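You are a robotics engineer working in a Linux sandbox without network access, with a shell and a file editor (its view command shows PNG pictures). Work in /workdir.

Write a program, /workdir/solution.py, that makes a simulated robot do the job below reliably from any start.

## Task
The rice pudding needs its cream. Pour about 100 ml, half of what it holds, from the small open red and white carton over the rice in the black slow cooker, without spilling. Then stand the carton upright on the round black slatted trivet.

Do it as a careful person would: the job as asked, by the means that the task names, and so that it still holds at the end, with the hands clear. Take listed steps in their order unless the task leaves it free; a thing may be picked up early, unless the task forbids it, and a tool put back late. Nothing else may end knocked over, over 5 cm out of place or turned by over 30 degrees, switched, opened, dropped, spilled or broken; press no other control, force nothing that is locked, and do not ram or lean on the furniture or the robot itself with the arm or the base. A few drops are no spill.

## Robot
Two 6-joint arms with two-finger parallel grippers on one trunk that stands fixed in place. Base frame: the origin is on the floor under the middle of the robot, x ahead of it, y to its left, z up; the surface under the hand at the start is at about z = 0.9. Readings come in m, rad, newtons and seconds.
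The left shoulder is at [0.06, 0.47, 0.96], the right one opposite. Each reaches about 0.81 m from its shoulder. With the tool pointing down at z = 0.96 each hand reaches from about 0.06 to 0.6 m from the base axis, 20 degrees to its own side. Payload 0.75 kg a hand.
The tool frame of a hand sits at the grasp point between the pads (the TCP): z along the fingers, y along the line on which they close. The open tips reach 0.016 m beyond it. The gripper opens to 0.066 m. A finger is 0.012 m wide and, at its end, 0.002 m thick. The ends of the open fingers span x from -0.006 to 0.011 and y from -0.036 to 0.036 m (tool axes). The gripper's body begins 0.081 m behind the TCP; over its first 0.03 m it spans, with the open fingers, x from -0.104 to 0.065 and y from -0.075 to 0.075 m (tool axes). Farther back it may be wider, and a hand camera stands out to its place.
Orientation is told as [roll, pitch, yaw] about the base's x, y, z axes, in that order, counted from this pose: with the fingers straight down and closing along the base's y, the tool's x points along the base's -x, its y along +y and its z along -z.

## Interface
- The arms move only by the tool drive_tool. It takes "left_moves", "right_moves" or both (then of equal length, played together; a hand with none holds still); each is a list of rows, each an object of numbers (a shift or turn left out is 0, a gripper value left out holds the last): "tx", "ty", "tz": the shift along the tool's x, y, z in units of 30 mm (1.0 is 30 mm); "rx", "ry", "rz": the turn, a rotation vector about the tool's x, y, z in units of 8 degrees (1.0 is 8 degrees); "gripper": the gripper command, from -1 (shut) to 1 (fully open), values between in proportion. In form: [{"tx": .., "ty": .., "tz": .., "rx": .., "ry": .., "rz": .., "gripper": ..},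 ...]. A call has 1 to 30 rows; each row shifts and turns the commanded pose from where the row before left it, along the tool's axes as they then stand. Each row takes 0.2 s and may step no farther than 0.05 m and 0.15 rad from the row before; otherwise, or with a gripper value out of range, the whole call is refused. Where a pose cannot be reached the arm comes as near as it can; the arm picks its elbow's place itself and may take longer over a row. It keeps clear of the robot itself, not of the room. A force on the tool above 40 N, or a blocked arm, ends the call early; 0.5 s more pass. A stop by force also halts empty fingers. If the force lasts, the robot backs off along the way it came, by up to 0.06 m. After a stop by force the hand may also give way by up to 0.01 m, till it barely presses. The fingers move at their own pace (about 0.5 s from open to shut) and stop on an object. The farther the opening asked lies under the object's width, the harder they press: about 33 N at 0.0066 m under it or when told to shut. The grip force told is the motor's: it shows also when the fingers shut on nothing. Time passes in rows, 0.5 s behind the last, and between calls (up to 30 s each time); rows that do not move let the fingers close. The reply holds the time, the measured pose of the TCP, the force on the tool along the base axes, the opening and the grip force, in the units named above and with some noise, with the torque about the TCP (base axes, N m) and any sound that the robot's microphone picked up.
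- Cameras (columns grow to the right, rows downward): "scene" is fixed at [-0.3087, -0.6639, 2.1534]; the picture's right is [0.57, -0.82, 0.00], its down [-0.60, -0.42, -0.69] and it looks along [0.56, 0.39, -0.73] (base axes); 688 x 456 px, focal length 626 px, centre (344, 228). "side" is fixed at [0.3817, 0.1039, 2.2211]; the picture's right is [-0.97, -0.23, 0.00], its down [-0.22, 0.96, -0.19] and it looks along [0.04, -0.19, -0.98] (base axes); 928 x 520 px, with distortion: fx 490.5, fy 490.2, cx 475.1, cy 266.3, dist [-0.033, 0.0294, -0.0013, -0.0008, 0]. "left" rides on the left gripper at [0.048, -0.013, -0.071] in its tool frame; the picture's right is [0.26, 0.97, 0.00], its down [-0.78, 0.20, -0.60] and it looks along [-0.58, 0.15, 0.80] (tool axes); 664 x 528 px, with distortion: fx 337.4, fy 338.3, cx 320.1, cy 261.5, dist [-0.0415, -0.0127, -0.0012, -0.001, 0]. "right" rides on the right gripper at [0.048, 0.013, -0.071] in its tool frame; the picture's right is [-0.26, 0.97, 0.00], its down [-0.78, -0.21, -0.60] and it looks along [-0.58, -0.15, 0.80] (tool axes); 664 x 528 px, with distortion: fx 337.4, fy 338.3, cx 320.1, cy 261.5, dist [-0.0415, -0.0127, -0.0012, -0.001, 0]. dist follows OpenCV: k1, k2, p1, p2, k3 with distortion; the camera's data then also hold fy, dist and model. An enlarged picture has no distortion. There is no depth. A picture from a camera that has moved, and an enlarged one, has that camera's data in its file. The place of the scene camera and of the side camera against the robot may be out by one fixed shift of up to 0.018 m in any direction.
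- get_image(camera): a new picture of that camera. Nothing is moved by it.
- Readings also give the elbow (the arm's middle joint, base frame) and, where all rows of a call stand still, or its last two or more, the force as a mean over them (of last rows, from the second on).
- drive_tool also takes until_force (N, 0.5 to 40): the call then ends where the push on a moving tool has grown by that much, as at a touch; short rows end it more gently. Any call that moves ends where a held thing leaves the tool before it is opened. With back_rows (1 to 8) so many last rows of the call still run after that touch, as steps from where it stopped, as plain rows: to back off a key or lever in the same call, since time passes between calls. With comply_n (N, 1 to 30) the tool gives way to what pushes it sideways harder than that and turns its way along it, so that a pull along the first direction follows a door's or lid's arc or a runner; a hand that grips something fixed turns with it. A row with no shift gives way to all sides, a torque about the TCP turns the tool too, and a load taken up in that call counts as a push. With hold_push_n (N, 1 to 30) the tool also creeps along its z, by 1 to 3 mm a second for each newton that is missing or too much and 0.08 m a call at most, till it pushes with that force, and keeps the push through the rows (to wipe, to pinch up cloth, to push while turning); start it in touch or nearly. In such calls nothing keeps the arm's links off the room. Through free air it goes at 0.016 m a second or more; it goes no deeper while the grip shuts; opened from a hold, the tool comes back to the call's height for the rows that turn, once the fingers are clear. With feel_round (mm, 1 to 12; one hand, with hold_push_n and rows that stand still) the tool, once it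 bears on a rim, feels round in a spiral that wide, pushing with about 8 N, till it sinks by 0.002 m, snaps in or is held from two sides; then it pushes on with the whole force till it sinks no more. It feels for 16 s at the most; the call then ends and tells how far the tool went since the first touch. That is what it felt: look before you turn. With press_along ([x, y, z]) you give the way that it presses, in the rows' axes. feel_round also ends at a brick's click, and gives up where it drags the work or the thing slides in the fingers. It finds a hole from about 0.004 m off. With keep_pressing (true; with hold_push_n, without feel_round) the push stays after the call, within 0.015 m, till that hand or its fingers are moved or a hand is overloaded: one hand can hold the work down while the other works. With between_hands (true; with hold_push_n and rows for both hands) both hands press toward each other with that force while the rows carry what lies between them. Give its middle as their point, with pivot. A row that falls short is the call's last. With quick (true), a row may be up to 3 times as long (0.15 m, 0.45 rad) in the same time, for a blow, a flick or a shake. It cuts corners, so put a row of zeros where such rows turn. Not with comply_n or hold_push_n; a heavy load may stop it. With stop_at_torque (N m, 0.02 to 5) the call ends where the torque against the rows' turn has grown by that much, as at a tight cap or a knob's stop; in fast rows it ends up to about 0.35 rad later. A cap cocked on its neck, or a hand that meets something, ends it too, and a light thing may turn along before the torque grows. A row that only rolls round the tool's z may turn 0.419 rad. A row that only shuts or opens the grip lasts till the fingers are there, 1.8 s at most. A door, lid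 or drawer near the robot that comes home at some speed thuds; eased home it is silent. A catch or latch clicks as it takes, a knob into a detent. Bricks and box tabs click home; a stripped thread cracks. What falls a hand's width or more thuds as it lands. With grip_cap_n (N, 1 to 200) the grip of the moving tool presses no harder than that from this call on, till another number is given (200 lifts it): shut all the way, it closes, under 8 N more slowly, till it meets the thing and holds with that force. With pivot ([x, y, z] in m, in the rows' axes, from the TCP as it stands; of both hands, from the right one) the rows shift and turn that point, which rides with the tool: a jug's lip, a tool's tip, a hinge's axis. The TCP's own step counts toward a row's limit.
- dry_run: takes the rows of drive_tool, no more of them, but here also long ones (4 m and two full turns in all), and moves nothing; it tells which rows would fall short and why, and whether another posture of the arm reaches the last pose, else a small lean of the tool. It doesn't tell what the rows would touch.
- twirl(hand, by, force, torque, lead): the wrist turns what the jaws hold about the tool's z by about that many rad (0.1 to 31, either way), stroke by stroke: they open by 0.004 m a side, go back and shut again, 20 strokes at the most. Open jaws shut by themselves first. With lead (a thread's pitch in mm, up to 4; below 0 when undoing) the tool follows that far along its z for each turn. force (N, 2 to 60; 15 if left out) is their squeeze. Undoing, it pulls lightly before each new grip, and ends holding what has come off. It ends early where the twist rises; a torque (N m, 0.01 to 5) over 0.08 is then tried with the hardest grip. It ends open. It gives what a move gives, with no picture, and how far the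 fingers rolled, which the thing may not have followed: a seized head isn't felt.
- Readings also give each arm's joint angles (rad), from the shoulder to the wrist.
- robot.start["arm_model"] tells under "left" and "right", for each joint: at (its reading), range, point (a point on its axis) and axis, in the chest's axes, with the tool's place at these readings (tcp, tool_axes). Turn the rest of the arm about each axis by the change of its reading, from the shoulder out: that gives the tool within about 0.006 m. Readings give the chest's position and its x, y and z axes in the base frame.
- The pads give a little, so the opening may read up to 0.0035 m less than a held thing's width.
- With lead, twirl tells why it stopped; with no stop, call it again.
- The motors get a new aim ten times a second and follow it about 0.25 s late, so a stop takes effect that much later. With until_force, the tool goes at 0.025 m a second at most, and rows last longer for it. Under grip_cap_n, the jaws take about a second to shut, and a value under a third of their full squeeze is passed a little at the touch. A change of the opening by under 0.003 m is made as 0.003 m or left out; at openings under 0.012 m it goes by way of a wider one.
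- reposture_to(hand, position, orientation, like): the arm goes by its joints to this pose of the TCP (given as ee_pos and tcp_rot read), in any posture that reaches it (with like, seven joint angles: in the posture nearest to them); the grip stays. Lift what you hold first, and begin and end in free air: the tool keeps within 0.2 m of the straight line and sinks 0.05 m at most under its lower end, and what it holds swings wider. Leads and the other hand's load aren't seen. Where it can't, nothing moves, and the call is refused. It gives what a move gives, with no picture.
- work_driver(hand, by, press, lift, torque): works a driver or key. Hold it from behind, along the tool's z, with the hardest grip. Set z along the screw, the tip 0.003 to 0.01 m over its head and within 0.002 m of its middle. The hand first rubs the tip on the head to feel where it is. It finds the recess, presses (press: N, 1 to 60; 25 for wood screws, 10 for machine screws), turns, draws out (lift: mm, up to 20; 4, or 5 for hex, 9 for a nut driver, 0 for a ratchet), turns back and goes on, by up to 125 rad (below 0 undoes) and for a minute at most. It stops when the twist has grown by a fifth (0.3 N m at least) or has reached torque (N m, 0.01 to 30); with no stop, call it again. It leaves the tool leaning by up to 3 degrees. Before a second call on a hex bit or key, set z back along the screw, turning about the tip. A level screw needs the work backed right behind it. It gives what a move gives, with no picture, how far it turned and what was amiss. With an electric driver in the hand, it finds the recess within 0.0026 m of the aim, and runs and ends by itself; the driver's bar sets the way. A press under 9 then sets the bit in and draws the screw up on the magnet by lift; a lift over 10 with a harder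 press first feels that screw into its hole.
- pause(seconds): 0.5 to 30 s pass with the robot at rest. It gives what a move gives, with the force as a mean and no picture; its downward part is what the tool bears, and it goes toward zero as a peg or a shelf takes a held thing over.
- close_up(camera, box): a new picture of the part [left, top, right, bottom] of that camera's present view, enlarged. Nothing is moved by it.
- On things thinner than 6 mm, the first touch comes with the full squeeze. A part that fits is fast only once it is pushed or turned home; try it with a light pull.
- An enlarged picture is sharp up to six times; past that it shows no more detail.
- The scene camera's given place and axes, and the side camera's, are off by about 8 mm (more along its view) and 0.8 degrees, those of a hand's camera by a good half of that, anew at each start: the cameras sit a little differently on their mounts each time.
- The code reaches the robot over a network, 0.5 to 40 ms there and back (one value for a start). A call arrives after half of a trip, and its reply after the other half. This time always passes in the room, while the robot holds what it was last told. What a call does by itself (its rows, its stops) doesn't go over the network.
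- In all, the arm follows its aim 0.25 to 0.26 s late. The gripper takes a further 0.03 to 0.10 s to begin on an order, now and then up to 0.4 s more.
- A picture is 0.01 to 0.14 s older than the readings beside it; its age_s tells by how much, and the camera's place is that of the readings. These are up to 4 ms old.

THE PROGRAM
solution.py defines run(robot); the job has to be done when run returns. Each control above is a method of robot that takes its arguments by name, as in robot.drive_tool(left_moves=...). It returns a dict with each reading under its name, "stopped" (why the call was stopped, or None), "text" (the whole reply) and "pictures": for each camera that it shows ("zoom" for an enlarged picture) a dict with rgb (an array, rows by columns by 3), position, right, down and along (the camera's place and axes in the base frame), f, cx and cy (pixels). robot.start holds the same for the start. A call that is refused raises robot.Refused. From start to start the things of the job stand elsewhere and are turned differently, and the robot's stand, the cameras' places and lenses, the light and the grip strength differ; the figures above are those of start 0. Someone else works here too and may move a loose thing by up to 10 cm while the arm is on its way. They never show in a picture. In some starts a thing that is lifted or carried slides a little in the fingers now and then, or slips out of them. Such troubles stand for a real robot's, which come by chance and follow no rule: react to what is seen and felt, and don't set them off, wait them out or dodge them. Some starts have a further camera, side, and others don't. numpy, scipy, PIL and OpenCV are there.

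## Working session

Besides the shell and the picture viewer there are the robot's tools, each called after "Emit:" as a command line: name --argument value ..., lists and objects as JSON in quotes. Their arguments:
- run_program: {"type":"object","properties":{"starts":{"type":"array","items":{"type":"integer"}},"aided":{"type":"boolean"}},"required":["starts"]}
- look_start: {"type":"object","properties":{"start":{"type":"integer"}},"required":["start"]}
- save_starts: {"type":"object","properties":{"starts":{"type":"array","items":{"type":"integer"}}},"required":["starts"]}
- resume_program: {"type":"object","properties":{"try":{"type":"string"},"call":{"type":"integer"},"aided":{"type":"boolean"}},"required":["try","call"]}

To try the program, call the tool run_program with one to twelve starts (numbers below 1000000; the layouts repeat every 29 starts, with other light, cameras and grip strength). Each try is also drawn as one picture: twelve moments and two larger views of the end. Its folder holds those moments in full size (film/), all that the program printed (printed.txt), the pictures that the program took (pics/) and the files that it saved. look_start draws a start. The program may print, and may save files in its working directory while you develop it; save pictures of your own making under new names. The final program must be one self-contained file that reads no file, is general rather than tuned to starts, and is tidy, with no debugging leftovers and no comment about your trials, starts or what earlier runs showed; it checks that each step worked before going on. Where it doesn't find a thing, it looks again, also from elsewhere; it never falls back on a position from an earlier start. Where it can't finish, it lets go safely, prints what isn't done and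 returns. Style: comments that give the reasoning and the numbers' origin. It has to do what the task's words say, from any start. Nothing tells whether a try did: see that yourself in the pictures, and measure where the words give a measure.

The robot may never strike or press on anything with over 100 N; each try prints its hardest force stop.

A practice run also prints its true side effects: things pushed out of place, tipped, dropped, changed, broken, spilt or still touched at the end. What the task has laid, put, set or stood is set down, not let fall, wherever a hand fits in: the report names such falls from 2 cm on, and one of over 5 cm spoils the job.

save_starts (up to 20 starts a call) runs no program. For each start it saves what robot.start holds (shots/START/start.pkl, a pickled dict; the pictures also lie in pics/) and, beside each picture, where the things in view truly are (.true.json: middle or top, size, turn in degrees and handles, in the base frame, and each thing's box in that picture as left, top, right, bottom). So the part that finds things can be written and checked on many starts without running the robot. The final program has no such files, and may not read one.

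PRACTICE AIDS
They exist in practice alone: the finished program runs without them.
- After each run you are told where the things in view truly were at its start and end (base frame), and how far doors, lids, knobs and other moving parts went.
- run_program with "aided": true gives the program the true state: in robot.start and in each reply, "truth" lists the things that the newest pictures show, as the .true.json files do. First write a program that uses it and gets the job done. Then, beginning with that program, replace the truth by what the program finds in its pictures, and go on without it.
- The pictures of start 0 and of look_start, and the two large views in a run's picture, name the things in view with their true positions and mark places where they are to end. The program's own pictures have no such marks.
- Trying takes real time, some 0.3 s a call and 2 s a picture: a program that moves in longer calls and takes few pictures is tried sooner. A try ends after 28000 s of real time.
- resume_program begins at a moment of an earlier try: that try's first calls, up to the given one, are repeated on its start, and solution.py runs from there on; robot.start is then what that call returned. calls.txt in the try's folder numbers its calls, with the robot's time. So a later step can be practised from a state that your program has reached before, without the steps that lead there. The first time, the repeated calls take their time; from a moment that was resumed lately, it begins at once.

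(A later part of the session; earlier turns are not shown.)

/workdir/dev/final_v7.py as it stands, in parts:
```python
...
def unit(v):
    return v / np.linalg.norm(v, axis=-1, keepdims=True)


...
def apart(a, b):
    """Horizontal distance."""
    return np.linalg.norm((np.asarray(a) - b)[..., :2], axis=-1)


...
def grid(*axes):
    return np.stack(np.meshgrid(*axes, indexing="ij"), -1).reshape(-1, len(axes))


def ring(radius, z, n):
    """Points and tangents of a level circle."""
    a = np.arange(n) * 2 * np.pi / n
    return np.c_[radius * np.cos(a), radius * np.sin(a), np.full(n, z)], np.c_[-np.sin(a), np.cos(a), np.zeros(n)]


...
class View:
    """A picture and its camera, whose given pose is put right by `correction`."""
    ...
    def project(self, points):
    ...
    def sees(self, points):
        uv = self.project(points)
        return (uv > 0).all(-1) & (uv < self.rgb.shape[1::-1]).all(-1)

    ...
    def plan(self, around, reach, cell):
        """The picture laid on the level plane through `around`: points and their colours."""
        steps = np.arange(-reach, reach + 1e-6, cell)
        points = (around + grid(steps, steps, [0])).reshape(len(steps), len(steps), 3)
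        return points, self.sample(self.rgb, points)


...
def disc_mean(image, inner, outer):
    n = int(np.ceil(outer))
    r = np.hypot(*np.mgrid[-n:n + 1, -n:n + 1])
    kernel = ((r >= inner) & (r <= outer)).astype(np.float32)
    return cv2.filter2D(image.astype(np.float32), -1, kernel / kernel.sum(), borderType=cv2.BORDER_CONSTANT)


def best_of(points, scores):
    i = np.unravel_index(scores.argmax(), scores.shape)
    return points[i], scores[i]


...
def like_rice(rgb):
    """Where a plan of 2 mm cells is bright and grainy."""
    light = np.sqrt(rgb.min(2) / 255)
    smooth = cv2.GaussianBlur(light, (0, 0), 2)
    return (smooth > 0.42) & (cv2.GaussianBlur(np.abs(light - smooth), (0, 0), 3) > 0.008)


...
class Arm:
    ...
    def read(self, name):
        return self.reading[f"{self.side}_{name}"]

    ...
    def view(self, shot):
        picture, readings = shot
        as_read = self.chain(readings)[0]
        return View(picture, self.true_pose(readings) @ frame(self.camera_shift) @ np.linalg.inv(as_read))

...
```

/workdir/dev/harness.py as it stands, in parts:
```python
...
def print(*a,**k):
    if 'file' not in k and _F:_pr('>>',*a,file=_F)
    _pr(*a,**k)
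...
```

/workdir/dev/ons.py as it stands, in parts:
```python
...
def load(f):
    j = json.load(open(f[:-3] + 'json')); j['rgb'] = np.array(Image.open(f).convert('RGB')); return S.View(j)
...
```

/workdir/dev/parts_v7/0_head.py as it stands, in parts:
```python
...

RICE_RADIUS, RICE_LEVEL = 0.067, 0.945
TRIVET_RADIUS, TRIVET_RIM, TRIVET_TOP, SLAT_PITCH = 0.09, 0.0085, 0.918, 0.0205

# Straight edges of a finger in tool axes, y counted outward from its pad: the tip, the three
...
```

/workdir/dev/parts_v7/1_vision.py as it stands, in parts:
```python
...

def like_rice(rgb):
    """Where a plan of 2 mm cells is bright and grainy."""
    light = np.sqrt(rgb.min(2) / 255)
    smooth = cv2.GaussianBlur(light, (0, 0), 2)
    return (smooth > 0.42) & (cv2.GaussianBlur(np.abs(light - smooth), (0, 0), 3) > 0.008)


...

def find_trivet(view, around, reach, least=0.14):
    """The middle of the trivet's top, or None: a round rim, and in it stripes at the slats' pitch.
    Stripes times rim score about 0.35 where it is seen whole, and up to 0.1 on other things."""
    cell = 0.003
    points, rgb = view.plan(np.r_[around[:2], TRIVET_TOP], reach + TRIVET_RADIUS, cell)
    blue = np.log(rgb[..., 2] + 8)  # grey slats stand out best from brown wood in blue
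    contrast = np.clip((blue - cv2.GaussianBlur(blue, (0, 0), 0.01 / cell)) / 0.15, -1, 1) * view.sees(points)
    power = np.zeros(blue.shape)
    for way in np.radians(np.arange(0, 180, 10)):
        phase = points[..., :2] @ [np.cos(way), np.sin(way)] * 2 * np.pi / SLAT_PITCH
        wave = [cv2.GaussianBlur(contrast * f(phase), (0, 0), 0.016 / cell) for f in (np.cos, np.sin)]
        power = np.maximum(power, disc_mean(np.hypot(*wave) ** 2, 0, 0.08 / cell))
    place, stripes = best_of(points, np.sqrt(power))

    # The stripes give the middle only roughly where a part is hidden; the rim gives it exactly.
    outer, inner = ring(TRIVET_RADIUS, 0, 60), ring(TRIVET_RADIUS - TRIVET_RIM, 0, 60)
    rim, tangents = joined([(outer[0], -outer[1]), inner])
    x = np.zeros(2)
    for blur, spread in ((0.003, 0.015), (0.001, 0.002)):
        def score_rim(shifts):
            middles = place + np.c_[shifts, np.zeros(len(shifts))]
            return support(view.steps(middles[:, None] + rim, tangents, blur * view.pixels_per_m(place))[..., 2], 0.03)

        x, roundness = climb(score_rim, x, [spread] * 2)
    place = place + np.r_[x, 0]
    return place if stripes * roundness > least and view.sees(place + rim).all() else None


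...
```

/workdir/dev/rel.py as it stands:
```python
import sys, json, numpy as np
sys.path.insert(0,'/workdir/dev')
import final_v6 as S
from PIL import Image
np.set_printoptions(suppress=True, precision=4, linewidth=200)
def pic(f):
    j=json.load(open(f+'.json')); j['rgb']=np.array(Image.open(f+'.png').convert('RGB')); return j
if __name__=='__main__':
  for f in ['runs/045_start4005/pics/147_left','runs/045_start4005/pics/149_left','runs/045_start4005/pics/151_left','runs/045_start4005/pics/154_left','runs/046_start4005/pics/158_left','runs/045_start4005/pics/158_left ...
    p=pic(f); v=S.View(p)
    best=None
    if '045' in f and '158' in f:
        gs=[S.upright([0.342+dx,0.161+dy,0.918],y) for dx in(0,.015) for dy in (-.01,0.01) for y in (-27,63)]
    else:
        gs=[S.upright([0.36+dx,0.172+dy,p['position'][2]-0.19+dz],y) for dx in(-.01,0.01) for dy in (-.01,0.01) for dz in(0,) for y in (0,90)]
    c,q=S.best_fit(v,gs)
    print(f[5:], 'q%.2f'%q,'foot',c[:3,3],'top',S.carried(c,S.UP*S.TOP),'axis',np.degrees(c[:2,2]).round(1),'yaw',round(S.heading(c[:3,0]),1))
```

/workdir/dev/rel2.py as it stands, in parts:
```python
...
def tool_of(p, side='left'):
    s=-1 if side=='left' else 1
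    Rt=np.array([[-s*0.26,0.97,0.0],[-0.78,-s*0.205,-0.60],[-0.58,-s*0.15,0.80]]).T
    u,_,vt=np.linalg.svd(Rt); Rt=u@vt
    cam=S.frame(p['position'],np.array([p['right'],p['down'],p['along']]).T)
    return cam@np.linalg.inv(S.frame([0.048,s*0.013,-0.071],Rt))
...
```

View /workdir/dev/m_r5008.png

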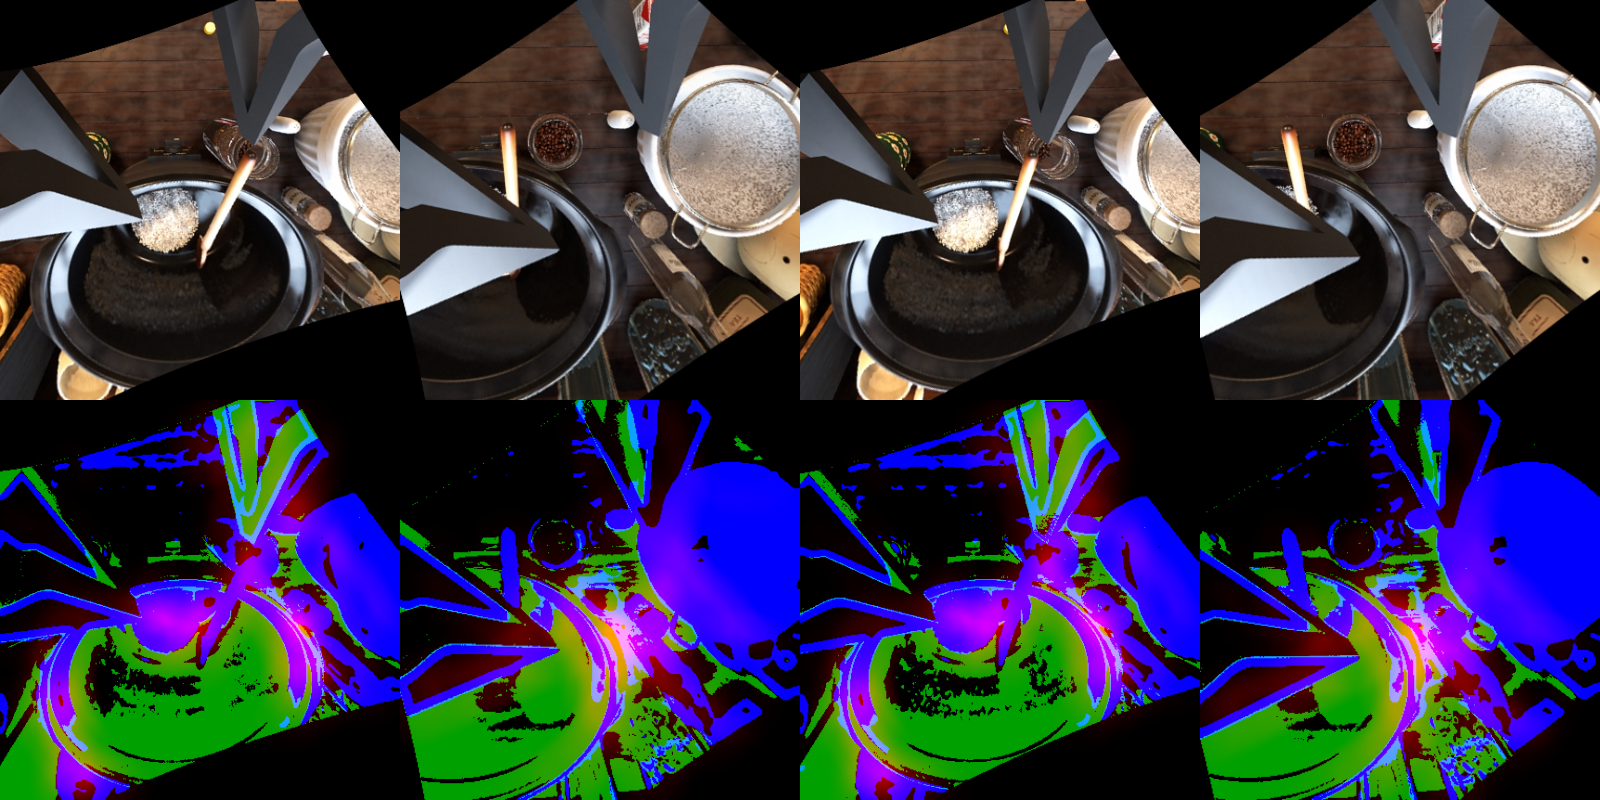

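```bash
cd /workdir/dev && ls ../shots | wc -l && cat > rset.py <<'E'
import sys, json, glob, re, pickle, numpy as np, cv2
sys.path.insert(0,'/workdir/dev')
import final_v7 as S
from rel import pic
from rel2 import tool_of
crock={}
for f in glob.glob('/workdir/shots/*/pics/*.true.json')+glob.glob('/workdir/shots/*/*.true.json'):
    n=int(f.split('/')[3]); j=json.load(open(f))
    j=j if isinstance(j,list) else j.get('things',j)
    for t in j:
        if t['name']=='stoneware crock': crock.setdefault(n%29,set()).add(tuple(t['centre'][:2]))
print({k:v for k,v in sorted(crock.items())})
looks,overs=[],[]
for d in sorted(glob.glob('/workdir/runs/*_start*')):
    n=int(d.split('start')[1]); 
    if n%29 not in crock: continue
    true=np.array([*next(iter(crock[n%29])),S.RICE_LEVEL])
    got=0
    for f in sorted(glob.glob(d+'/pics/*_right.json')):
        if '/000_' in f: continue
        j=json.load(open(f)); T=tool_of(j,'right')
        pitch=np.degrees(np.arcsin(-T[2,2])); roll=abs(np.degrees(np.arcsin(T[2,1]/max(np.cos(np.radians(pitch)),1e-3)).clip(-1.57,1.57))) if abs(T[2,1])<np.cos(np.radians(pitch)) else 90
        aim=T[:3,3]+0.2*S.unit(T[:3,2]*[1,1,0])
        if abs(T[2,3]-1.22)<0.04 and 28<pitch<46 and 7<roll<25 and aim[0]>0.62: looks.append((f[:-5],true))
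        if abs(T[2,3]-1.195)<0.03 and 5<pitch<21 and 46<roll<63 and T[0,3]>0.5 and got<1: overs.append((f[:-5],true)); got+=1
print(len(looks),len(overs),len({l[0].split('/')[3].split('start')[1] for l in looks}))
pickle.dump((looks,overs),open('rset.pkl','wb'))
E
python3 rset.py
```

```text
100
{0: {(0.75, -0.35)}, 1: {(0.75, -0.3)}, 2: {(0.75, -0.45)}, 3: {(0.75, -0.35)}, 4: {(0.75, -0.35)}, 5: {(0.75, -0.35)}, 6: {(0.75, -0.4)}, 7: {(0.75, -0.4)}, 8: {(0.75, -0.35)}, 9: {(0.75, -0.3)}, 10: {(0.75, -0.35)}, 11: {(0.75, -0.3)}, 12: {(0.75, -0.45)}, 13: {(0.75, -0.35)}, 14: {(0.75, -0.35)}, 15: {(0.75, -0.35)}, 16: {(0.75, -0.35)}, 17: {(0.75, -0.35)}, 18: {(0.75, -0.35)}, 19: {(0.75, -0.4)}, 20: {(0.75, -0.45)}, 21: {(0.75, -0.35)}, 22: {(0.75, -0.35)}, 23: {(0.75, -0.35)}, 24: {(0.75, -0.35)}, 25: {(0.75, -0.35)}, 26: {(0.75, -0.4)}, 27: {(0.75, -0.35)}, 28: {(0.75, -0.4)}}
453 153 132/workdir/dev/rset.py:22: RuntimeWarning: invalid value encountered in arcsin
  pitch=np.degrees(np.arcsin(-T[2,2])); roll=abs(np.degrees(np.arcsin(T[2,1]/max(np.cos(np.radians(pitch)),1e-3)).clip(-1.57,1.57))) if abs(T[2,1])<np.cos(np.radians(pitch)) else 90
```

```bash
cd /workdir/dev && cat > rset2.py <<'E'
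import sys, pickle, numpy as np, cv2
sys.path.insert(0,'/workdir/dev')
import final_v7 as S
from rel import pic
looks,overs=pickle.load(open('rset.pkl','rb'))
seen=set(); tiles=[]; stats=[]
for f,true in looks:
    n=f.split('/')[3].split('start')[1]
    if n in seen: continue
    v=S.View(pic(f))
    if not v.sees(true[None])[0]: continue
    seen.add(n)
    points,rgb=v.plan(true,0.2,0.002)
    m=rgb.min(2); b=S.disc_mean(np.sqrt(m/255),0,0.05/0.002)-S.disc_mean(np.sqrt(m/255),0.075/.002,.11/.002)
    b[S.apart(points,true)>0.1]=-1
    p,_=S.best_of(points,b)
    r=S.apart(points,p)
    stats.append((np.median(m[r<0.055]),np.percentile(m[r<0.055],20),np.median(rgb.max(2)[(r>.075)&(r<.125)]),np.median(v.rgb),n))
    _,rgb=v.plan(p,0.13,0.002)
    t=np.ascontiguousarray(rgb[::-1,::-1,::-1].astype(np.uint8)); cv2.putText(t,n,(2,10),0,.35,(0,255,255),1); tiles.append(t)
o=np.argsort([s[0] for s in stats]); 
a=np.array([s[:4] for s in stats]); print(np.percentile(a,[0,5,25,50,75,95,100],axis=0).round())
tiles=[tiles[i] for i in o]
while len(tiles)%12: tiles.append(tiles[0]*0)
cv2.imwrite('m_rset.png',np.vstack([np.hstack(tiles[i:i+12]) for i in range(0,len(tiles),12)]))
E
python3 rset2.py
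```

```text
[[ 95.  72.  18.  27.]
 [107.  86.  21.  36.]
 [126. 102.  26.  40.]
 [141. 112.  29.  44.]
 [155. 126.  34.  47.]
 [175. 142.  40.  54.]
 [221. 183.  52.  62.]]
```

View /workdir/dev/m_rset.png

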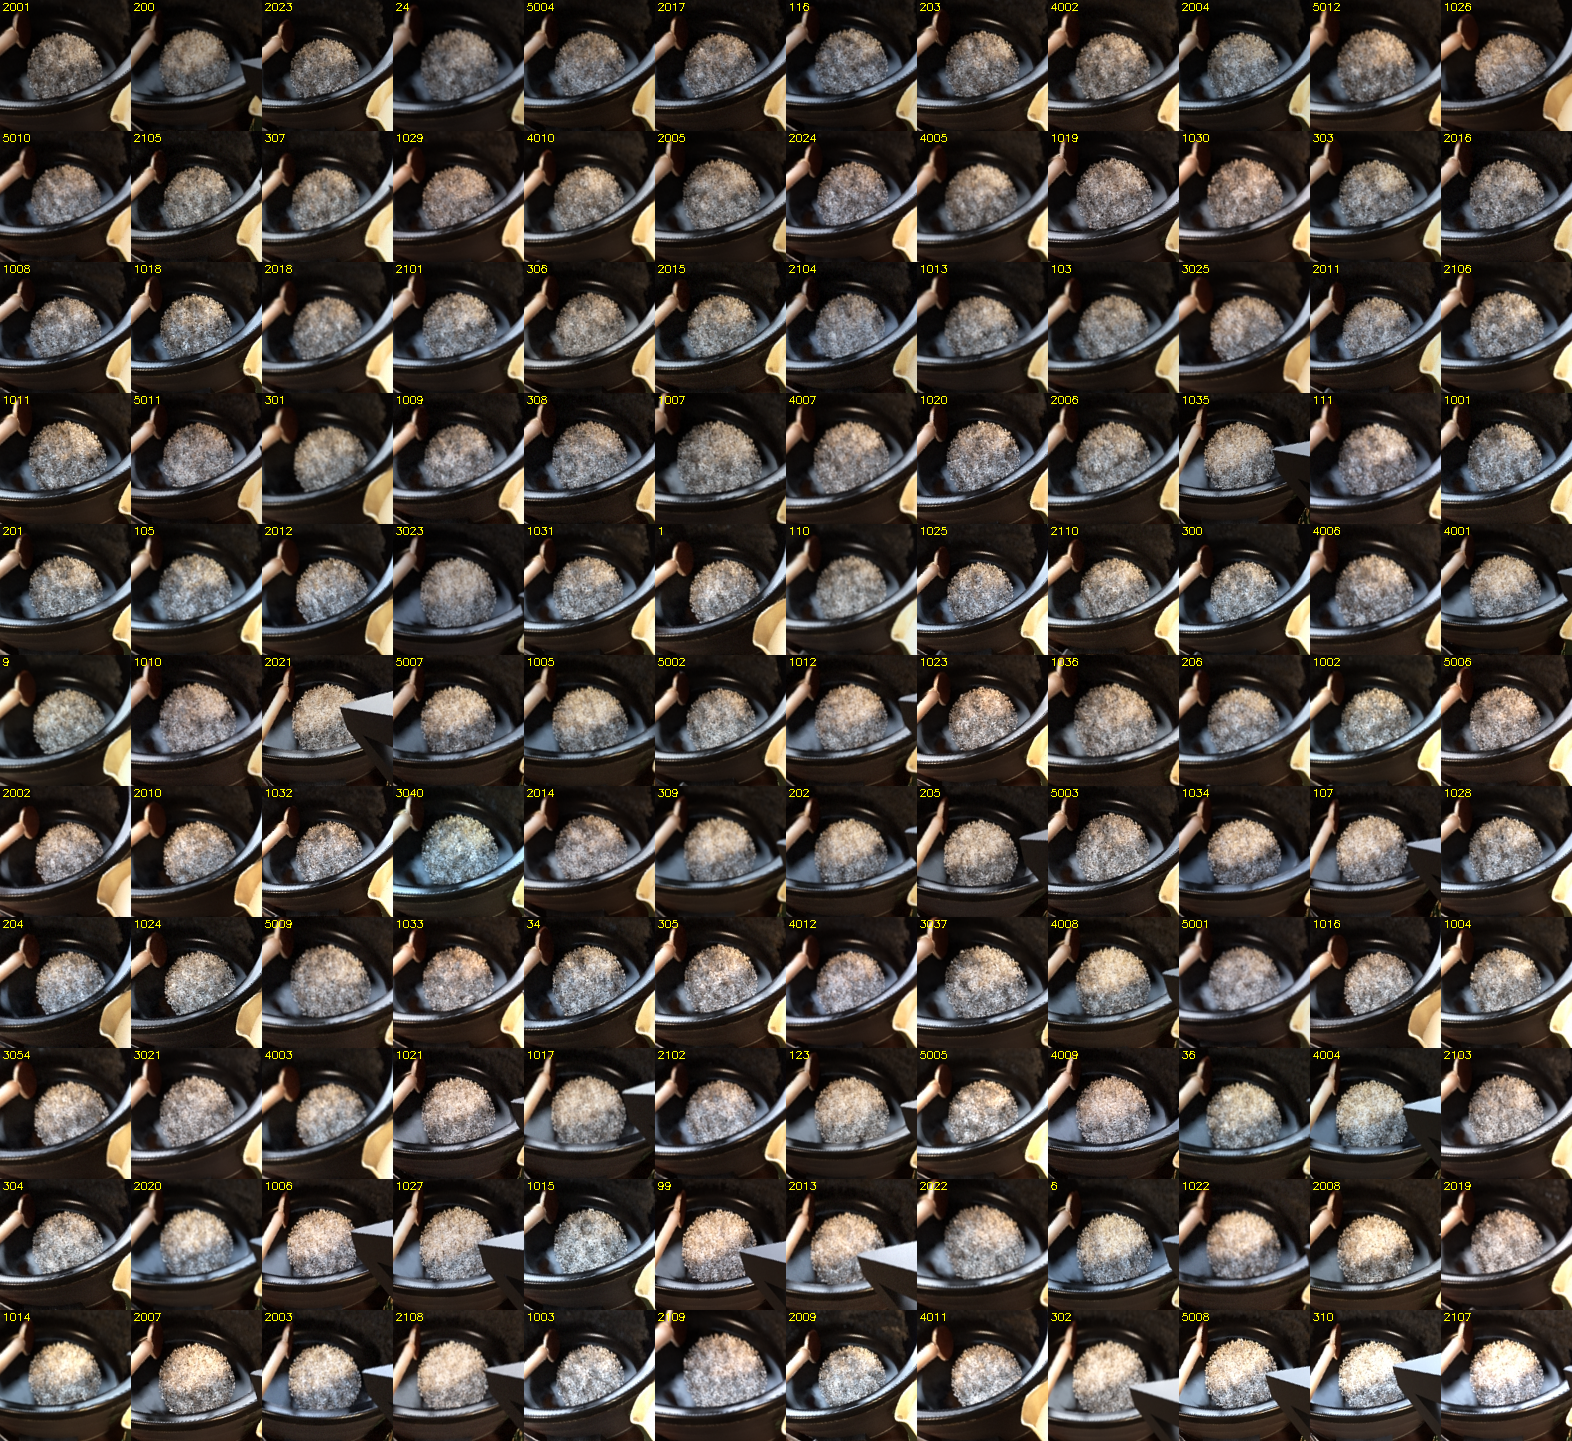

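```bash
cd /workdir/dev && nproc && free -g | head -2 && cat > rset3.py <<'E'
import sys, pickle, numpy as np, cv2, collections
sys.path.insert(0,'/workdir/dev')
import final_v7 as S
from rel import pic
from rel2 import tool_of
looks,overs=pickle.load(open('rset.pkl','rb'))
cnt=collections.Counter(); out=[]
for f,true in looks:
    n=f.split('/')[3].split('start')[1]
    cnt[n]+=1
    if cnt[n]>(8 if n=='5008' else 3): continue
    p=pic(f); v=S.View(p); T=tool_of(p,'right')
    around=np.array([0.72,np.clip(T[1,3]+0.2*S.unit(T[:3,2]*[1,1,0])[1],-.6,0),S.RICE_LEVEL])
    points,rgb=v.plan(around,0.43,0.002)
    out.append(dict(f=f,true=true,around=around,rgb=rgb.round().astype(np.uint8),sees=v.sees(points),med=float(np.median(v.rgb)),k=cnt[n]))
print(len(out)); pickle.dump(out,open('rplans.pkl','wb'))
E
python3 rset3.py; cat > rset4.py <<'E'
import sys, pickle, numpy as np, cv2, itertools
sys.path.insert(0,'/workdir/dev')
import final_v7 as S
D=pickle.load(open('rplans.pkl','rb'))
st=np.arange(-.43,.43+1e-6,.002); G=S.grid(st,st,[0]).reshape(len(st),len(st),3)
def ev(name,fn,show=0):
    T,F=[],[]
    for d in D:
        sc=fn(d['rgb'].astype(np.float32),d['sees'],d['med']); r=S.apart(G+d['around'],d['true'])
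        T.append(sc[r<0.11].max()); F.append(sc[r>0.16].max())
    T,F=np.array(T),np.array(F); ok=np.array([not('5008' in d['f'] and d['k']%2==0) for d in D])
    print(f'{name:34s} true min/2/10/50%',np.percentile(T[ok],[0,2,10,50]).round(2),'false 50/98/max',np.percentile(F,[50,98,100]).round(2),'worst ratio %.2f'%(F/T)[ok].max(),flush=True)
    if show:
        print([(D[i]['f'][14:],round(float(T[i]),2)) for i in np.argsort(T)[:show]]); print([(D[i]['f'][14:],round(float(F[i]),2)) for i in np.argsort(-F)[:show]])
def old(rgb,sees,med):
    black=sees&(rgb.max(2)<70)&(rgb[...,0]-rgb[...,2]<12)
    return S.disc_mean(S.like_rice(rgb),0,33.5)*S.disc_mean(black,37.5,62.5)
def new(b,g,k,blk=5,col=True):
    def fn(rgb,sees,med):
        light=np.sqrt(rgb.min(2)/med); smooth=cv2.GaussianBlur(light,(0,0),2)
        grain=np.sqrt(np.maximum(cv2.cornerMinEigenVal(light,blk),0))
        rice=(smooth>np.sqrt(b))&(grain>g)
        black=sees&(rgb.max(2)<k*med)
        if col: black&=(rgb[...,0]-rgb[...,2]<0.3*med)
        return S.disc_mean(rice,0,33.5)*S.disc_mean(black,37.5,62.5)
    return fn
if __name__=='__main__':
    ev('old',old,6)
    for b,g,k in [(1.6,0,1.6),(2,0,1.6),(1.6,.01,1.6),(1.6,.02,1.6),(1.6,.03,1.6),(1.6,.04,1.6),(1.3,.03,1.6)]:
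        ev(f'b{b} g{g} k{k}',new(b,g,k))
E
time python3 rset4.py
```

```text
2
               total        used        free      shared  buff/cache   available
Mem:               3           0           3           0           0           3
302
old                                true min/2/10/50% [0.32 0.36 0.42 0.55] false 50/98/max [0.36 0.44 0.5 ] worst ratio 1.36
[('050_start5008/pics/006_right', 0.19), ('050_start5008/pics/101_right', 0.2), ('050_start5008/pics/054_right', 0.2), ('050_start5008/pics/145_right', 0.21), ('013_start310/pics/006_right', 0.32), ('040_start2107/pics/006_right', 0.32)]
[('044_start3040/pics/006_right', 0.5), ('045_start4004/pics/006_right', 0.47), ('050_start5008/pics/006_right', 0.46), ('045_start4004/pics/004_right', 0.44), ('013_start310/pics/006_right', 0.44), ('017_start1015/pics/006_right', 0.44)]
b1.6 g0 k1.6                       true min/2/10/50% [0.39 0.43 0.46 0.57] false 50/98/max [0.44 0.52 0.6 ] worst ratio 1.10
b2 g0 k1.6                         true min/2/10/50% [0.37 0.4  0.44 0.53] false 50/98/max [0.4  0.49 0.59] worst ratio 1.06
b1.6 g0.01 k1.6                    true min/2/10/50% [0.11 0.42 0.46 0.57] false 50/98/max [0.37 0.47 0.5 ] worst ratio 2.78
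b1.6 g0.02 k1.6                    true min/2/10/50% [0.07 0.42 0.46 0.57] false 50/98/max [0.23 0.33 0.42] worst ratio 3.50
b1.6 g0.03 k1.6                    true min/2/10/50% [0.05 0.42 0.46 0.57] false 50/98/max [0.16 0.22 0.34] worst ratio 4.61
b1.6 g0.04 k1.6                    true min/2/10/50% [0.04 0.42 0.46 0.56] false 50/98/max [0.12 0.18 0.34] worst ratio 4.59
b1.3 g0.03 k1.6                    true min/2/10/50% [0.07 0.43 0.47 0.58] false 50/98/max [0.18 0.24 0.35] worst ratio 3.54
real	1m27.224s
user	1m23.800s
sys	0m3.567s
```

```bash
cd /workdir/dev && cat > rset5.py <<'E'
from rset4 import *
ev('g.04',new(1.6,.04,1.6),6)
for b,g,k,blk,col in [(1.6,.05,1.6,5,1),(1.6,.06,1.6,5,1),(1.6,.08,1.6,5,1),(1.3,.05,1.6,5,1),(1.3,.05,2,5,1),(1.3,.05,2,5,0),(1.3,.04,2,3,1),(1.3,.03,2,3,1)]:
    ev(f'b{b} g{g} k{k} blk{blk} col{col}',new(b,g,k,blk,col))
E
python3 rset5.py
```

```text
g.04                               true min/2/10/50% [0.04 0.42 0.46 0.56] false 50/98/max [0.12 0.18 0.34] worst ratio 4.59
[('013_start310/pics/006_right', 0.04), ('050_start5008/pics/145_right', 0.04), ('050_start5008/pics/054_right', 0.05), ('050_start5008/pics/006_right', 0.05), ('050_start5008/pics/101_right', 0.05), ('014_start1006/pics/009_right', 0.39)]
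[('040_start2109/pics/009_right', 0.34), ('013_start310/pics/006_right', 0.19), ('050_start5008/pics/006_right', 0.19), ('050_start5008/pics/145_right', 0.19), ('017_start1018/pics/006_right', 0.19), ('050_start5008/pics/101_right', 0.19)]
b1.6 g0.05 k1.6 blk5 col1          true min/2/10/50% [0.04 0.42 0.45 0.56] false 50/98/max [0.09 0.16 0.32] worst ratio 4.46
b1.6 g0.06 k1.6 blk5 col1          true min/2/10/50% [0.04 0.39 0.43 0.54] false 50/98/max [0.07 0.14 0.29] worst ratio 4.02
b1.6 g0.08 k1.6 blk5 col1          true min/2/10/50% [0.03 0.26 0.33 0.47] false 50/98/max [0.05 0.1  0.17] worst ratio 2.99
b1.3 g0.05 k1.6 blk5 col1          true min/2/10/50% [0.05 0.43 0.46 0.57] false 50/98/max [0.11 0.17 0.33] worst ratio 3.55
b1.3 g0.05 k2 blk5 col1            true min/2/10/50% [0.05 0.44 0.48 0.59] false 50/98/max [0.11 0.17 0.34] worst ratio 4.00
b1.3 g0.05 k2 blk5 col0            true min/2/10/50% [0.07 0.65 0.71 0.78] false 50/98/max [0.18 0.26 0.47] worst ratio 3.50
b1.3 g0.04 k2 blk3 col1            true min/2/10/50% [0.04 0.42 0.46 0.55] false 50/98/max [0.1  0.16 0.31] worst ratio 4.49
b1.3 g0.03 k2 blk3 col1            true min/2/10/50% [0.05 0.44 0.48 0.59] false 50/98/max [0.13 0.2  0.34] worst ratio 4.75
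```

```bash
cd /workdir && python3 - <<'E'
from PIL import Image, ImageDraw
fs=['013_start310/pics/004_right','013_start310/pics/006_right','040_start2109/pics/006_right','040_start2109/pics/009_right']
import os
W,H=398,317
im=Image.new('RGB',(W*4,H))
for i,f in enumerate(fs):
    if os.path.exists('runs/'+f+'.png'):
        p=Image.open('runs/'+f+'.png').resize((W,H)); ImageDraw.Draw(p).text((4,4),f,fill=(255,255,0)); im.paste(p,(i*W,0))
im.save('dev/a.png')
E
cat runs/013_start310/printed.txt | head -5
```

```text
Done.
```

View /workdir/dev/a.png

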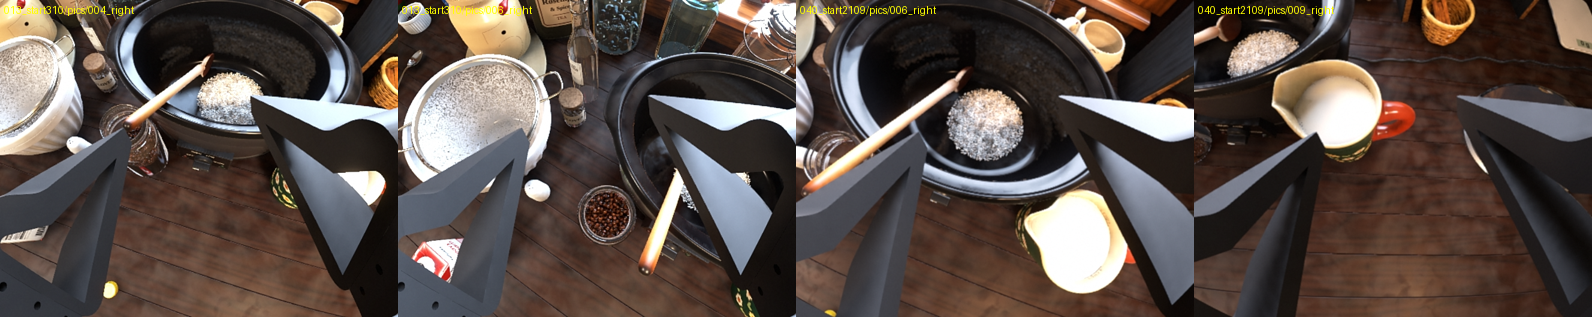

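```bash
cd /workdir/dev && cat > rset6.py <<'E'
import rset4
from rset4 import *
from rel import pic
rset4.D[:]=[d for d in rset4.D if not(('start310/pics/006' in d['f']) or '2109/pics/009' in d['f'])]
for b,g,k,blk,col in [(1.3,.05,2,5,1),(1.3,.05,2,5,0),(1.5,.05,2,5,0),(1.5,.05,1.5,5,0),(1.,.05,2,5,0)]:
    ev(f'b{b} g{g} k{k} blk{blk} col{col}',new(b,g,k,blk,col))
looks,overs=pickle.load(open('rset.pkl','rb'))
R={}
for f,true in overs:
    v=S.View(pic(f)); med=np.median(v.rgb); points,rgb=v.plan(true,0.32,0.002); r=S.apart(points,true)
    light=np.sqrt(rgb.min(2)/med); smooth=cv2.GaussianBlur(light,(0,0),2); grain=np.sqrt(np.maximum(cv2.cornerMinEigenVal(light,5),0))
    for name,m in [('old',S.like_rice(rgb))]+[(f'b{b} g{g}',(smooth>np.sqrt(b))&(grain>g)) for b in (1,1.3,1.5) for g in (.03,.04,.05)]:
        sh=S.disc_mean(m,0,33.5); R.setdefault(name,[]).append((sh[r<0.07].max(),sh[(r>0.16)&(r<0.26)].max(),np.percentile(sh[(r>0.16)&(r<0.26)],90),med))
for k,a in R.items():
    a=np.array(a); print(f'{k:12s}','true 0/3/10/50',np.percentile(a[:,0],[0,3,10,50]).round(2),'false max 50/100',np.percentile(a[:,1],[50,100]).round(2),'false p90',np.percentile(a[:,2],[50,100]).round(2))
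print(np.percentile(a[:,3],[0,50,100]), [(overs[i][0][14:],round(a[i,0],2)) for i in np.argsort(a[:,0])[:8]])
E
python3 rset6.py
```

```text
b1.3 g0.05 k2 blk5 col1            true min/2/10/50% [0.41 0.44 0.48 0.59] false 50/98/max [0.11 0.17 0.2 ] worst ratio 0.34
b1.3 g0.05 k2 blk5 col0            true min/2/10/50% [0.61 0.66 0.71 0.78] false 50/98/max [0.18 0.25 0.27] worst ratio 0.39
b1.5 g0.05 k2 blk5 col0            true min/2/10/50% [0.6  0.64 0.7  0.77] false 50/98/max [0.15 0.21 0.26] worst ratio 0.32
b1.5 g0.05 k1.5 blk5 col0          true min/2/10/50% [0.58 0.62 0.66 0.74] false 50/98/max [0.13 0.19 0.26] worst ratio 0.28
b1.0 g0.05 k2 blk5 col0            true min/2/10/50% [0.61 0.68 0.72 0.79] false 50/98/max [0.27 0.36 0.38] worst ratio 0.52
old          true 0/3/10/50 [0.15 0.32 0.57 0.75] false max 50/100 [0.8  0.95] false p90 [0.45 0.58]
b1 g0.03     true 0/3/10/50 [0.12 0.27 0.48 0.62] false max 50/100 [0.43 0.64] false p90 [0.21 0.31]
b1 g0.04     true 0/3/10/50 [0.12 0.27 0.47 0.6 ] false max 50/100 [0.3  0.51] false p90 [0.15 0.25]
b1 g0.05     true 0/3/10/50 [0.11 0.26 0.46 0.59] false max 50/100 [0.22 0.43] false p90 [0.12 0.19]
b1.3 g0.03   true 0/3/10/50 [0.09 0.23 0.43 0.57] false max 50/100 [0.39 0.63] false p90 [0.18 0.29]
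b1.3 g0.04   true 0/3/10/50 [0.08 0.23 0.43 0.56] false max 50/100 [0.27 0.49] false p90 [0.13 0.22]
b1.3 g0.05   true 0/3/10/50 [0.08 0.22 0.42 0.56] false max 50/100 [0.2 0.4] false p90 [0.1  0.17]
b1.5 g0.03   true 0/3/10/50 [0.07 0.2  0.4  0.54] false max 50/100 [0.38 0.62] false p90 [0.17 0.27]
b1.5 g0.04   true 0/3/10/50 [0.07 0.2  0.4  0.53] false max 50/100 [0.25 0.48] false p90 [0.12 0.21]
b1.5 g0.05   true 0/3/10/50 [0.06 0.19 0.39 0.53] false max 50/100 [0.18 0.38] false p90 [0.09 0.16]
[29. 44. 67.] [('008_start6/pics/029_right', np.float32(0.06)), ('008_start1/pics/029_right', np.float32(0.09)), ('008_start9/pics/029_right', np.float32(0.17)), ('015_start1008/pics/030_right', np.float32(0.18)), ('020_start1029/pics/030_right', np.float32(0.18)), ('009_start103/pics/033_right', np.float32(0.19)), ('050_start5005/pics/030_right', np.float32(0.2)), ('014_start1008/pics/030_right', np.float32(0.2))]
```

```bash
cd /workdir/dev && cat > rset7.py <<'E'
import sys, pickle, numpy as np, cv2
import final_v7 as S
from rel import pic
looks,overs=pickle.load(open('rset.pkl','rb'))
res=[]
for f,true in overs:
    if int(f.split('/')[3][:3])<9 or '5008' in f: continue
    v=S.View(pic(f)); med=np.median(v.rgb); points,rgb=v.plan(true,0.2,0.002); r=S.apart(points,true)
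    light=np.sqrt(rgb.min(2)/med); smooth=cv2.GaussianBlur(light,(0,0),2); grain=np.sqrt(np.maximum(cv2.cornerMinEigenVal(light,5),0))
    m=(smooth>np.sqrt(1.5))&(grain>.05); sh=S.disc_mean(m,0,33.5); so=S.disc_mean(S.like_rice(rgb),0,33.5)
    sh2=np.where(r<0.12,sh,0); i=np.unravel_index(sh2.argmax(),sh.shape)
    res.append((sh[i],so[i],r[i],f,med,points[i]))
res.sort(key=lambda x:x[0]); tiles=[]
print(np.percentile([x[0] for x in res],[0,3,10,50]).round(2))
for sh,so,r,f,med,p in res[:9]+res[70:73]:
    v=S.View(pic(f)); im=np.ascontiguousarray(v.rgb[...,::-1].astype(np.uint8))
    for u in v.project(p+S.ring(S.RICE_RADIUS,0,60)[0]): cv2.circle(im,tuple(int(x) for x in u),1,(0,255,0),-1)
    im=cv2.resize(im,(398,317),interpolation=cv2.INTER_AREA); cv2.putText(im,f'{f.split("/")[3]} new{sh:.2f} old{so:.2f} r{r:.2f} m{med:.0f}',(2,310),0,.42,(0,255,255),1); tiles.append(im)
cv2.imwrite('a.png',np.vstack([np.hstack(tiles[i:i+4]) for i in range(0,12,4)]))
E
python3 rset7.py
```

```text
[0.18 0.23 0.4  0.53]
```

View /workdir/dev/a.png

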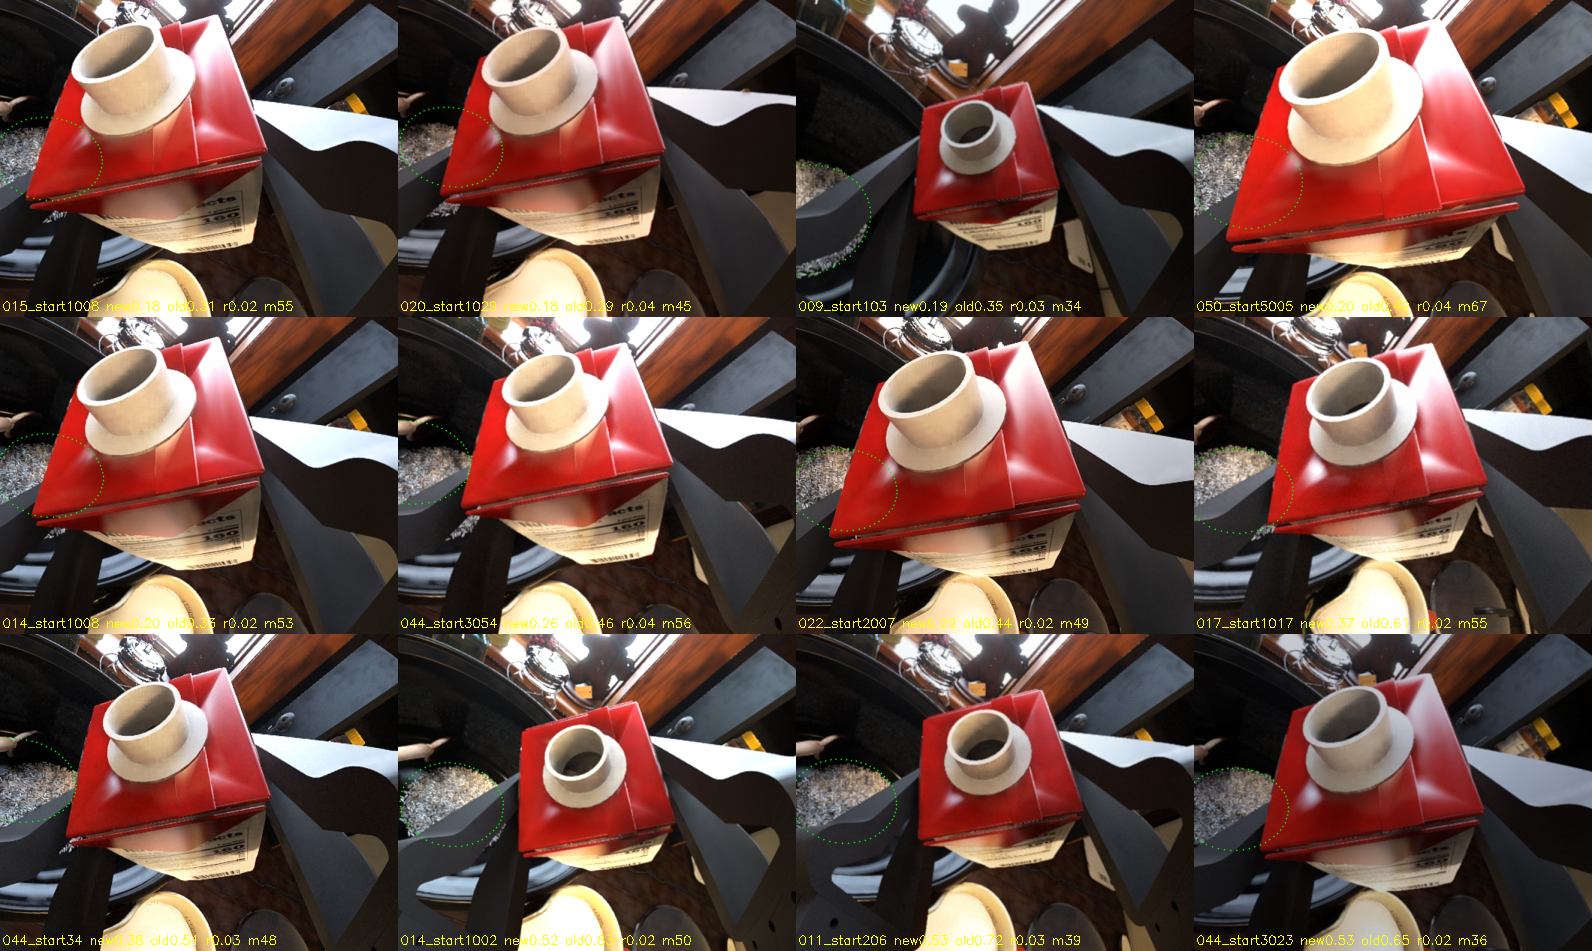

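```bash
cd /workdir/dev && python3 - <<'E'
p='parts/1_vision.py'
s=open(p).read()
a=s.index('def like_rice(rgb):'); b=s.index('def find_trivet(')
new='''def rice_plan(view, middle, reach):
    """A plan on the rice's level: points, their colours against the picture's median, and which look like rice.

    Rice is 2 to 4 times as bright as that median. Its grain varies both ways, where a glint or an edge
    varies only one way and milk not at all; the smaller eigenvalue of the slopes tells them apart.
    """
    points, rgb = view.plan(np.r_[middle[:2], RICE_LEVEL], reach, RICE_CELL)
    rgb /= max(np.median(view.rgb), 1)
    light = np.sqrt(rgb.min(2))
    return points, rgb, (cv2.GaussianBlur(light, (0, 0), 2) ** 2 > 1.4) & (cv2.cornerMinEigenVal(light, 5) > 0.002)


def find_rice(view, around, reach):
    """The middle of the rice, or None: a bright, grainy disc in the dark ring of the crock's floor."""
    points, rgb, rice = rice_plan(view, around, reach + 0.13)
    dark = view.sees(points) & (rgb.max(2) < 1.4)
    place, score = best_of(points, disc_mean(rice, 0, RICE_RADIUS / RICE_CELL)
                           * disc_mean(dark, 0.075 / RICE_CELL, 0.125 / RICE_CELL))
    return place if score > 0.4 else None  # the rice gives 0.55 to 0.85, other things under 0.3


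def rice_share(view, middle):
    """How much of the rice's disc round this middle shows rice, leaving out what the red carton hides."""
    points, rgb, rice = rice_plan(view, middle, RICE_RADIUS)
    free = (apart(points, middle) < RICE_RADIUS) & view.sees(points) & (rgb[..., 0] < 2 * rgb[..., 1] + 0.2)
    return rice[free].sum() / max(free.sum(), 1)


'''
open(p,'w').write(s[:a]+new+s[b:])
p='parts/0_head.py'
s=open(p).read()
old='RICE_RADIUS, RICE_LEVEL = 0.067, 0.945\n'
assert old in s
s=s.replace(old,'RICE_RADIUS, RICE_LEVEL = 0.067, 0.945\nRICE_CELL = 0.002  # of the plans that it is looked for in: a grain\'s width\n')
open(p,'w').write(s)
E
cat parts/*.py > cand.py; grep -n "like_rice" cand.py; cat > rset8.py <<'E'
import sys, pickle, numpy as np, cv2, collections
import final_v7 as O, cand as S
from rel import pic
from rel2 import tool_of
looks,overs=pickle.load(open('rset.pkl','rb'))
cap=[]; bo=S.best_of
def spy(p,s): cap[:]=[p,s]; return bo(p,s)
S.best_of=spy
def warp(p,how):
    p=dict(p); im=p['rgb'].astype(np.float32)
    if how=='blur': im=cv2.GaussianBlur(im,(0,0),0.8)
    if how=='bright': im=np.minimum(im*1.35,255)
    if how=='dim': im=im*0.6+np.random.default_rng(0).normal(0,3,im.shape)
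    p['rgb']=im.clip(0,255).round().astype(np.uint8); return p
cnt=collections.Counter(); R=collections.defaultdict(list); diffs=[]
for f,true in looks:
    n=f.split('/')[3].split('start')[1]; cnt[n]+=1
    if cnt[n]>2: continue
    p=pic(f); hidden=(n in('5008','310') and cnt[n]==2)
    for how in ('plain','blur','bright','dim'):
        v=S.View(warp(p,how)); got=S.find_rice(v,np.array([0.72,-0.4,0.945]),0.3); r=S.apart(cap[0],true)
        R[how].append((np.nan if hidden else cap[1][r<0.11].max(),cap[1][r>0.16].max()))
        if how=='plain' and cnt[n]==2 and not hidden:
            old=O.find_rice(O.View(p),got,0.1)
            if old is not None: diffs.append((got-old)[:2]*1000)
for k,a in R.items():
    a=np.array(a); print(f'{k:7s}',len(a),'true min/2/50/max',np.nanpercentile(a[:,0],[0,2,50,100]).round(2),'false 50/98/max',np.percentile(a[:,1],[50,98,100]).round(2),flush=True)
diffs=np.array(diffs); print('new-old mm mean',diffs.mean(0).round(1),'sd',diffs.std(0).round(1),'max',np.abs(diffs).max(0))
T,F=[],[]
for f,true in overs:
    if int(f.split('/')[3][:3])<9: continue
    v=S.View(pic(f))
    if '5008' in f: print('5008 false place',[round(S.rice_share(v,np.array([x,y,.945])),2) for x in(.76,.79) for y in (-.19,-.22)]); continue
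    points,rgb,rice=S.rice_plan(v,true,0.15); sh=np.where(S.apart(points,true)<.07,S.disc_mean(rice,0,33.5),0); p,_=bo(points,sh)
    T.append([S.rice_share(v,p+d) for d in ([0,0,0],[.015,0,0],[-.015,0,0],[0,.015,0],[0,-.015,0])])
    F.append([S.rice_share(v,p+0.17*np.array([np.cos(a),np.sin(a),0])) for a in np.arange(0,6.28,.785)])
T=np.array(T);print('share true',np.percentile(T[:,0],[0,3,50]).round(2),'15 mm off',np.percentile(T.min(1),[0,3,50]).round(2),'false',np.percentile(F,[50,90,99,100]).round(2))
E
time python3 rset8.py
```

```text
plain   264 true min/2/50/max [0.59 0.63 0.74 0.81] false 50/98/max [0.15 0.2  0.22]
blur    264 true min/2/50/max [0.51 0.56 0.71 0.8 ] false 50/98/max [0.13 0.17 0.19]
bright  264 true min/2/50/max [0.32 0.5  0.73 0.81] false 50/98/max [0.14 0.2  0.22]
dim     264 true min/2/50/max [0.59 0.64 0.74 0.81] false 50/98/max [0.17 0.25 0.3 ]
new-old mm mean [-1.8 -2.2] sd [3.4 2.6] max [12. 12.]
5008 false place [np.float64(0.05), np.float64(0.04), np.float64(0.06), np.float64(0.04)]
share true [0.33 0.48 0.63] 15 mm off [0.25 0.41 0.58] false [0.03 0.2  0.3  0.5 ]
real	1m29.445s
user	1m28.355s
sys	0m2.465s
```

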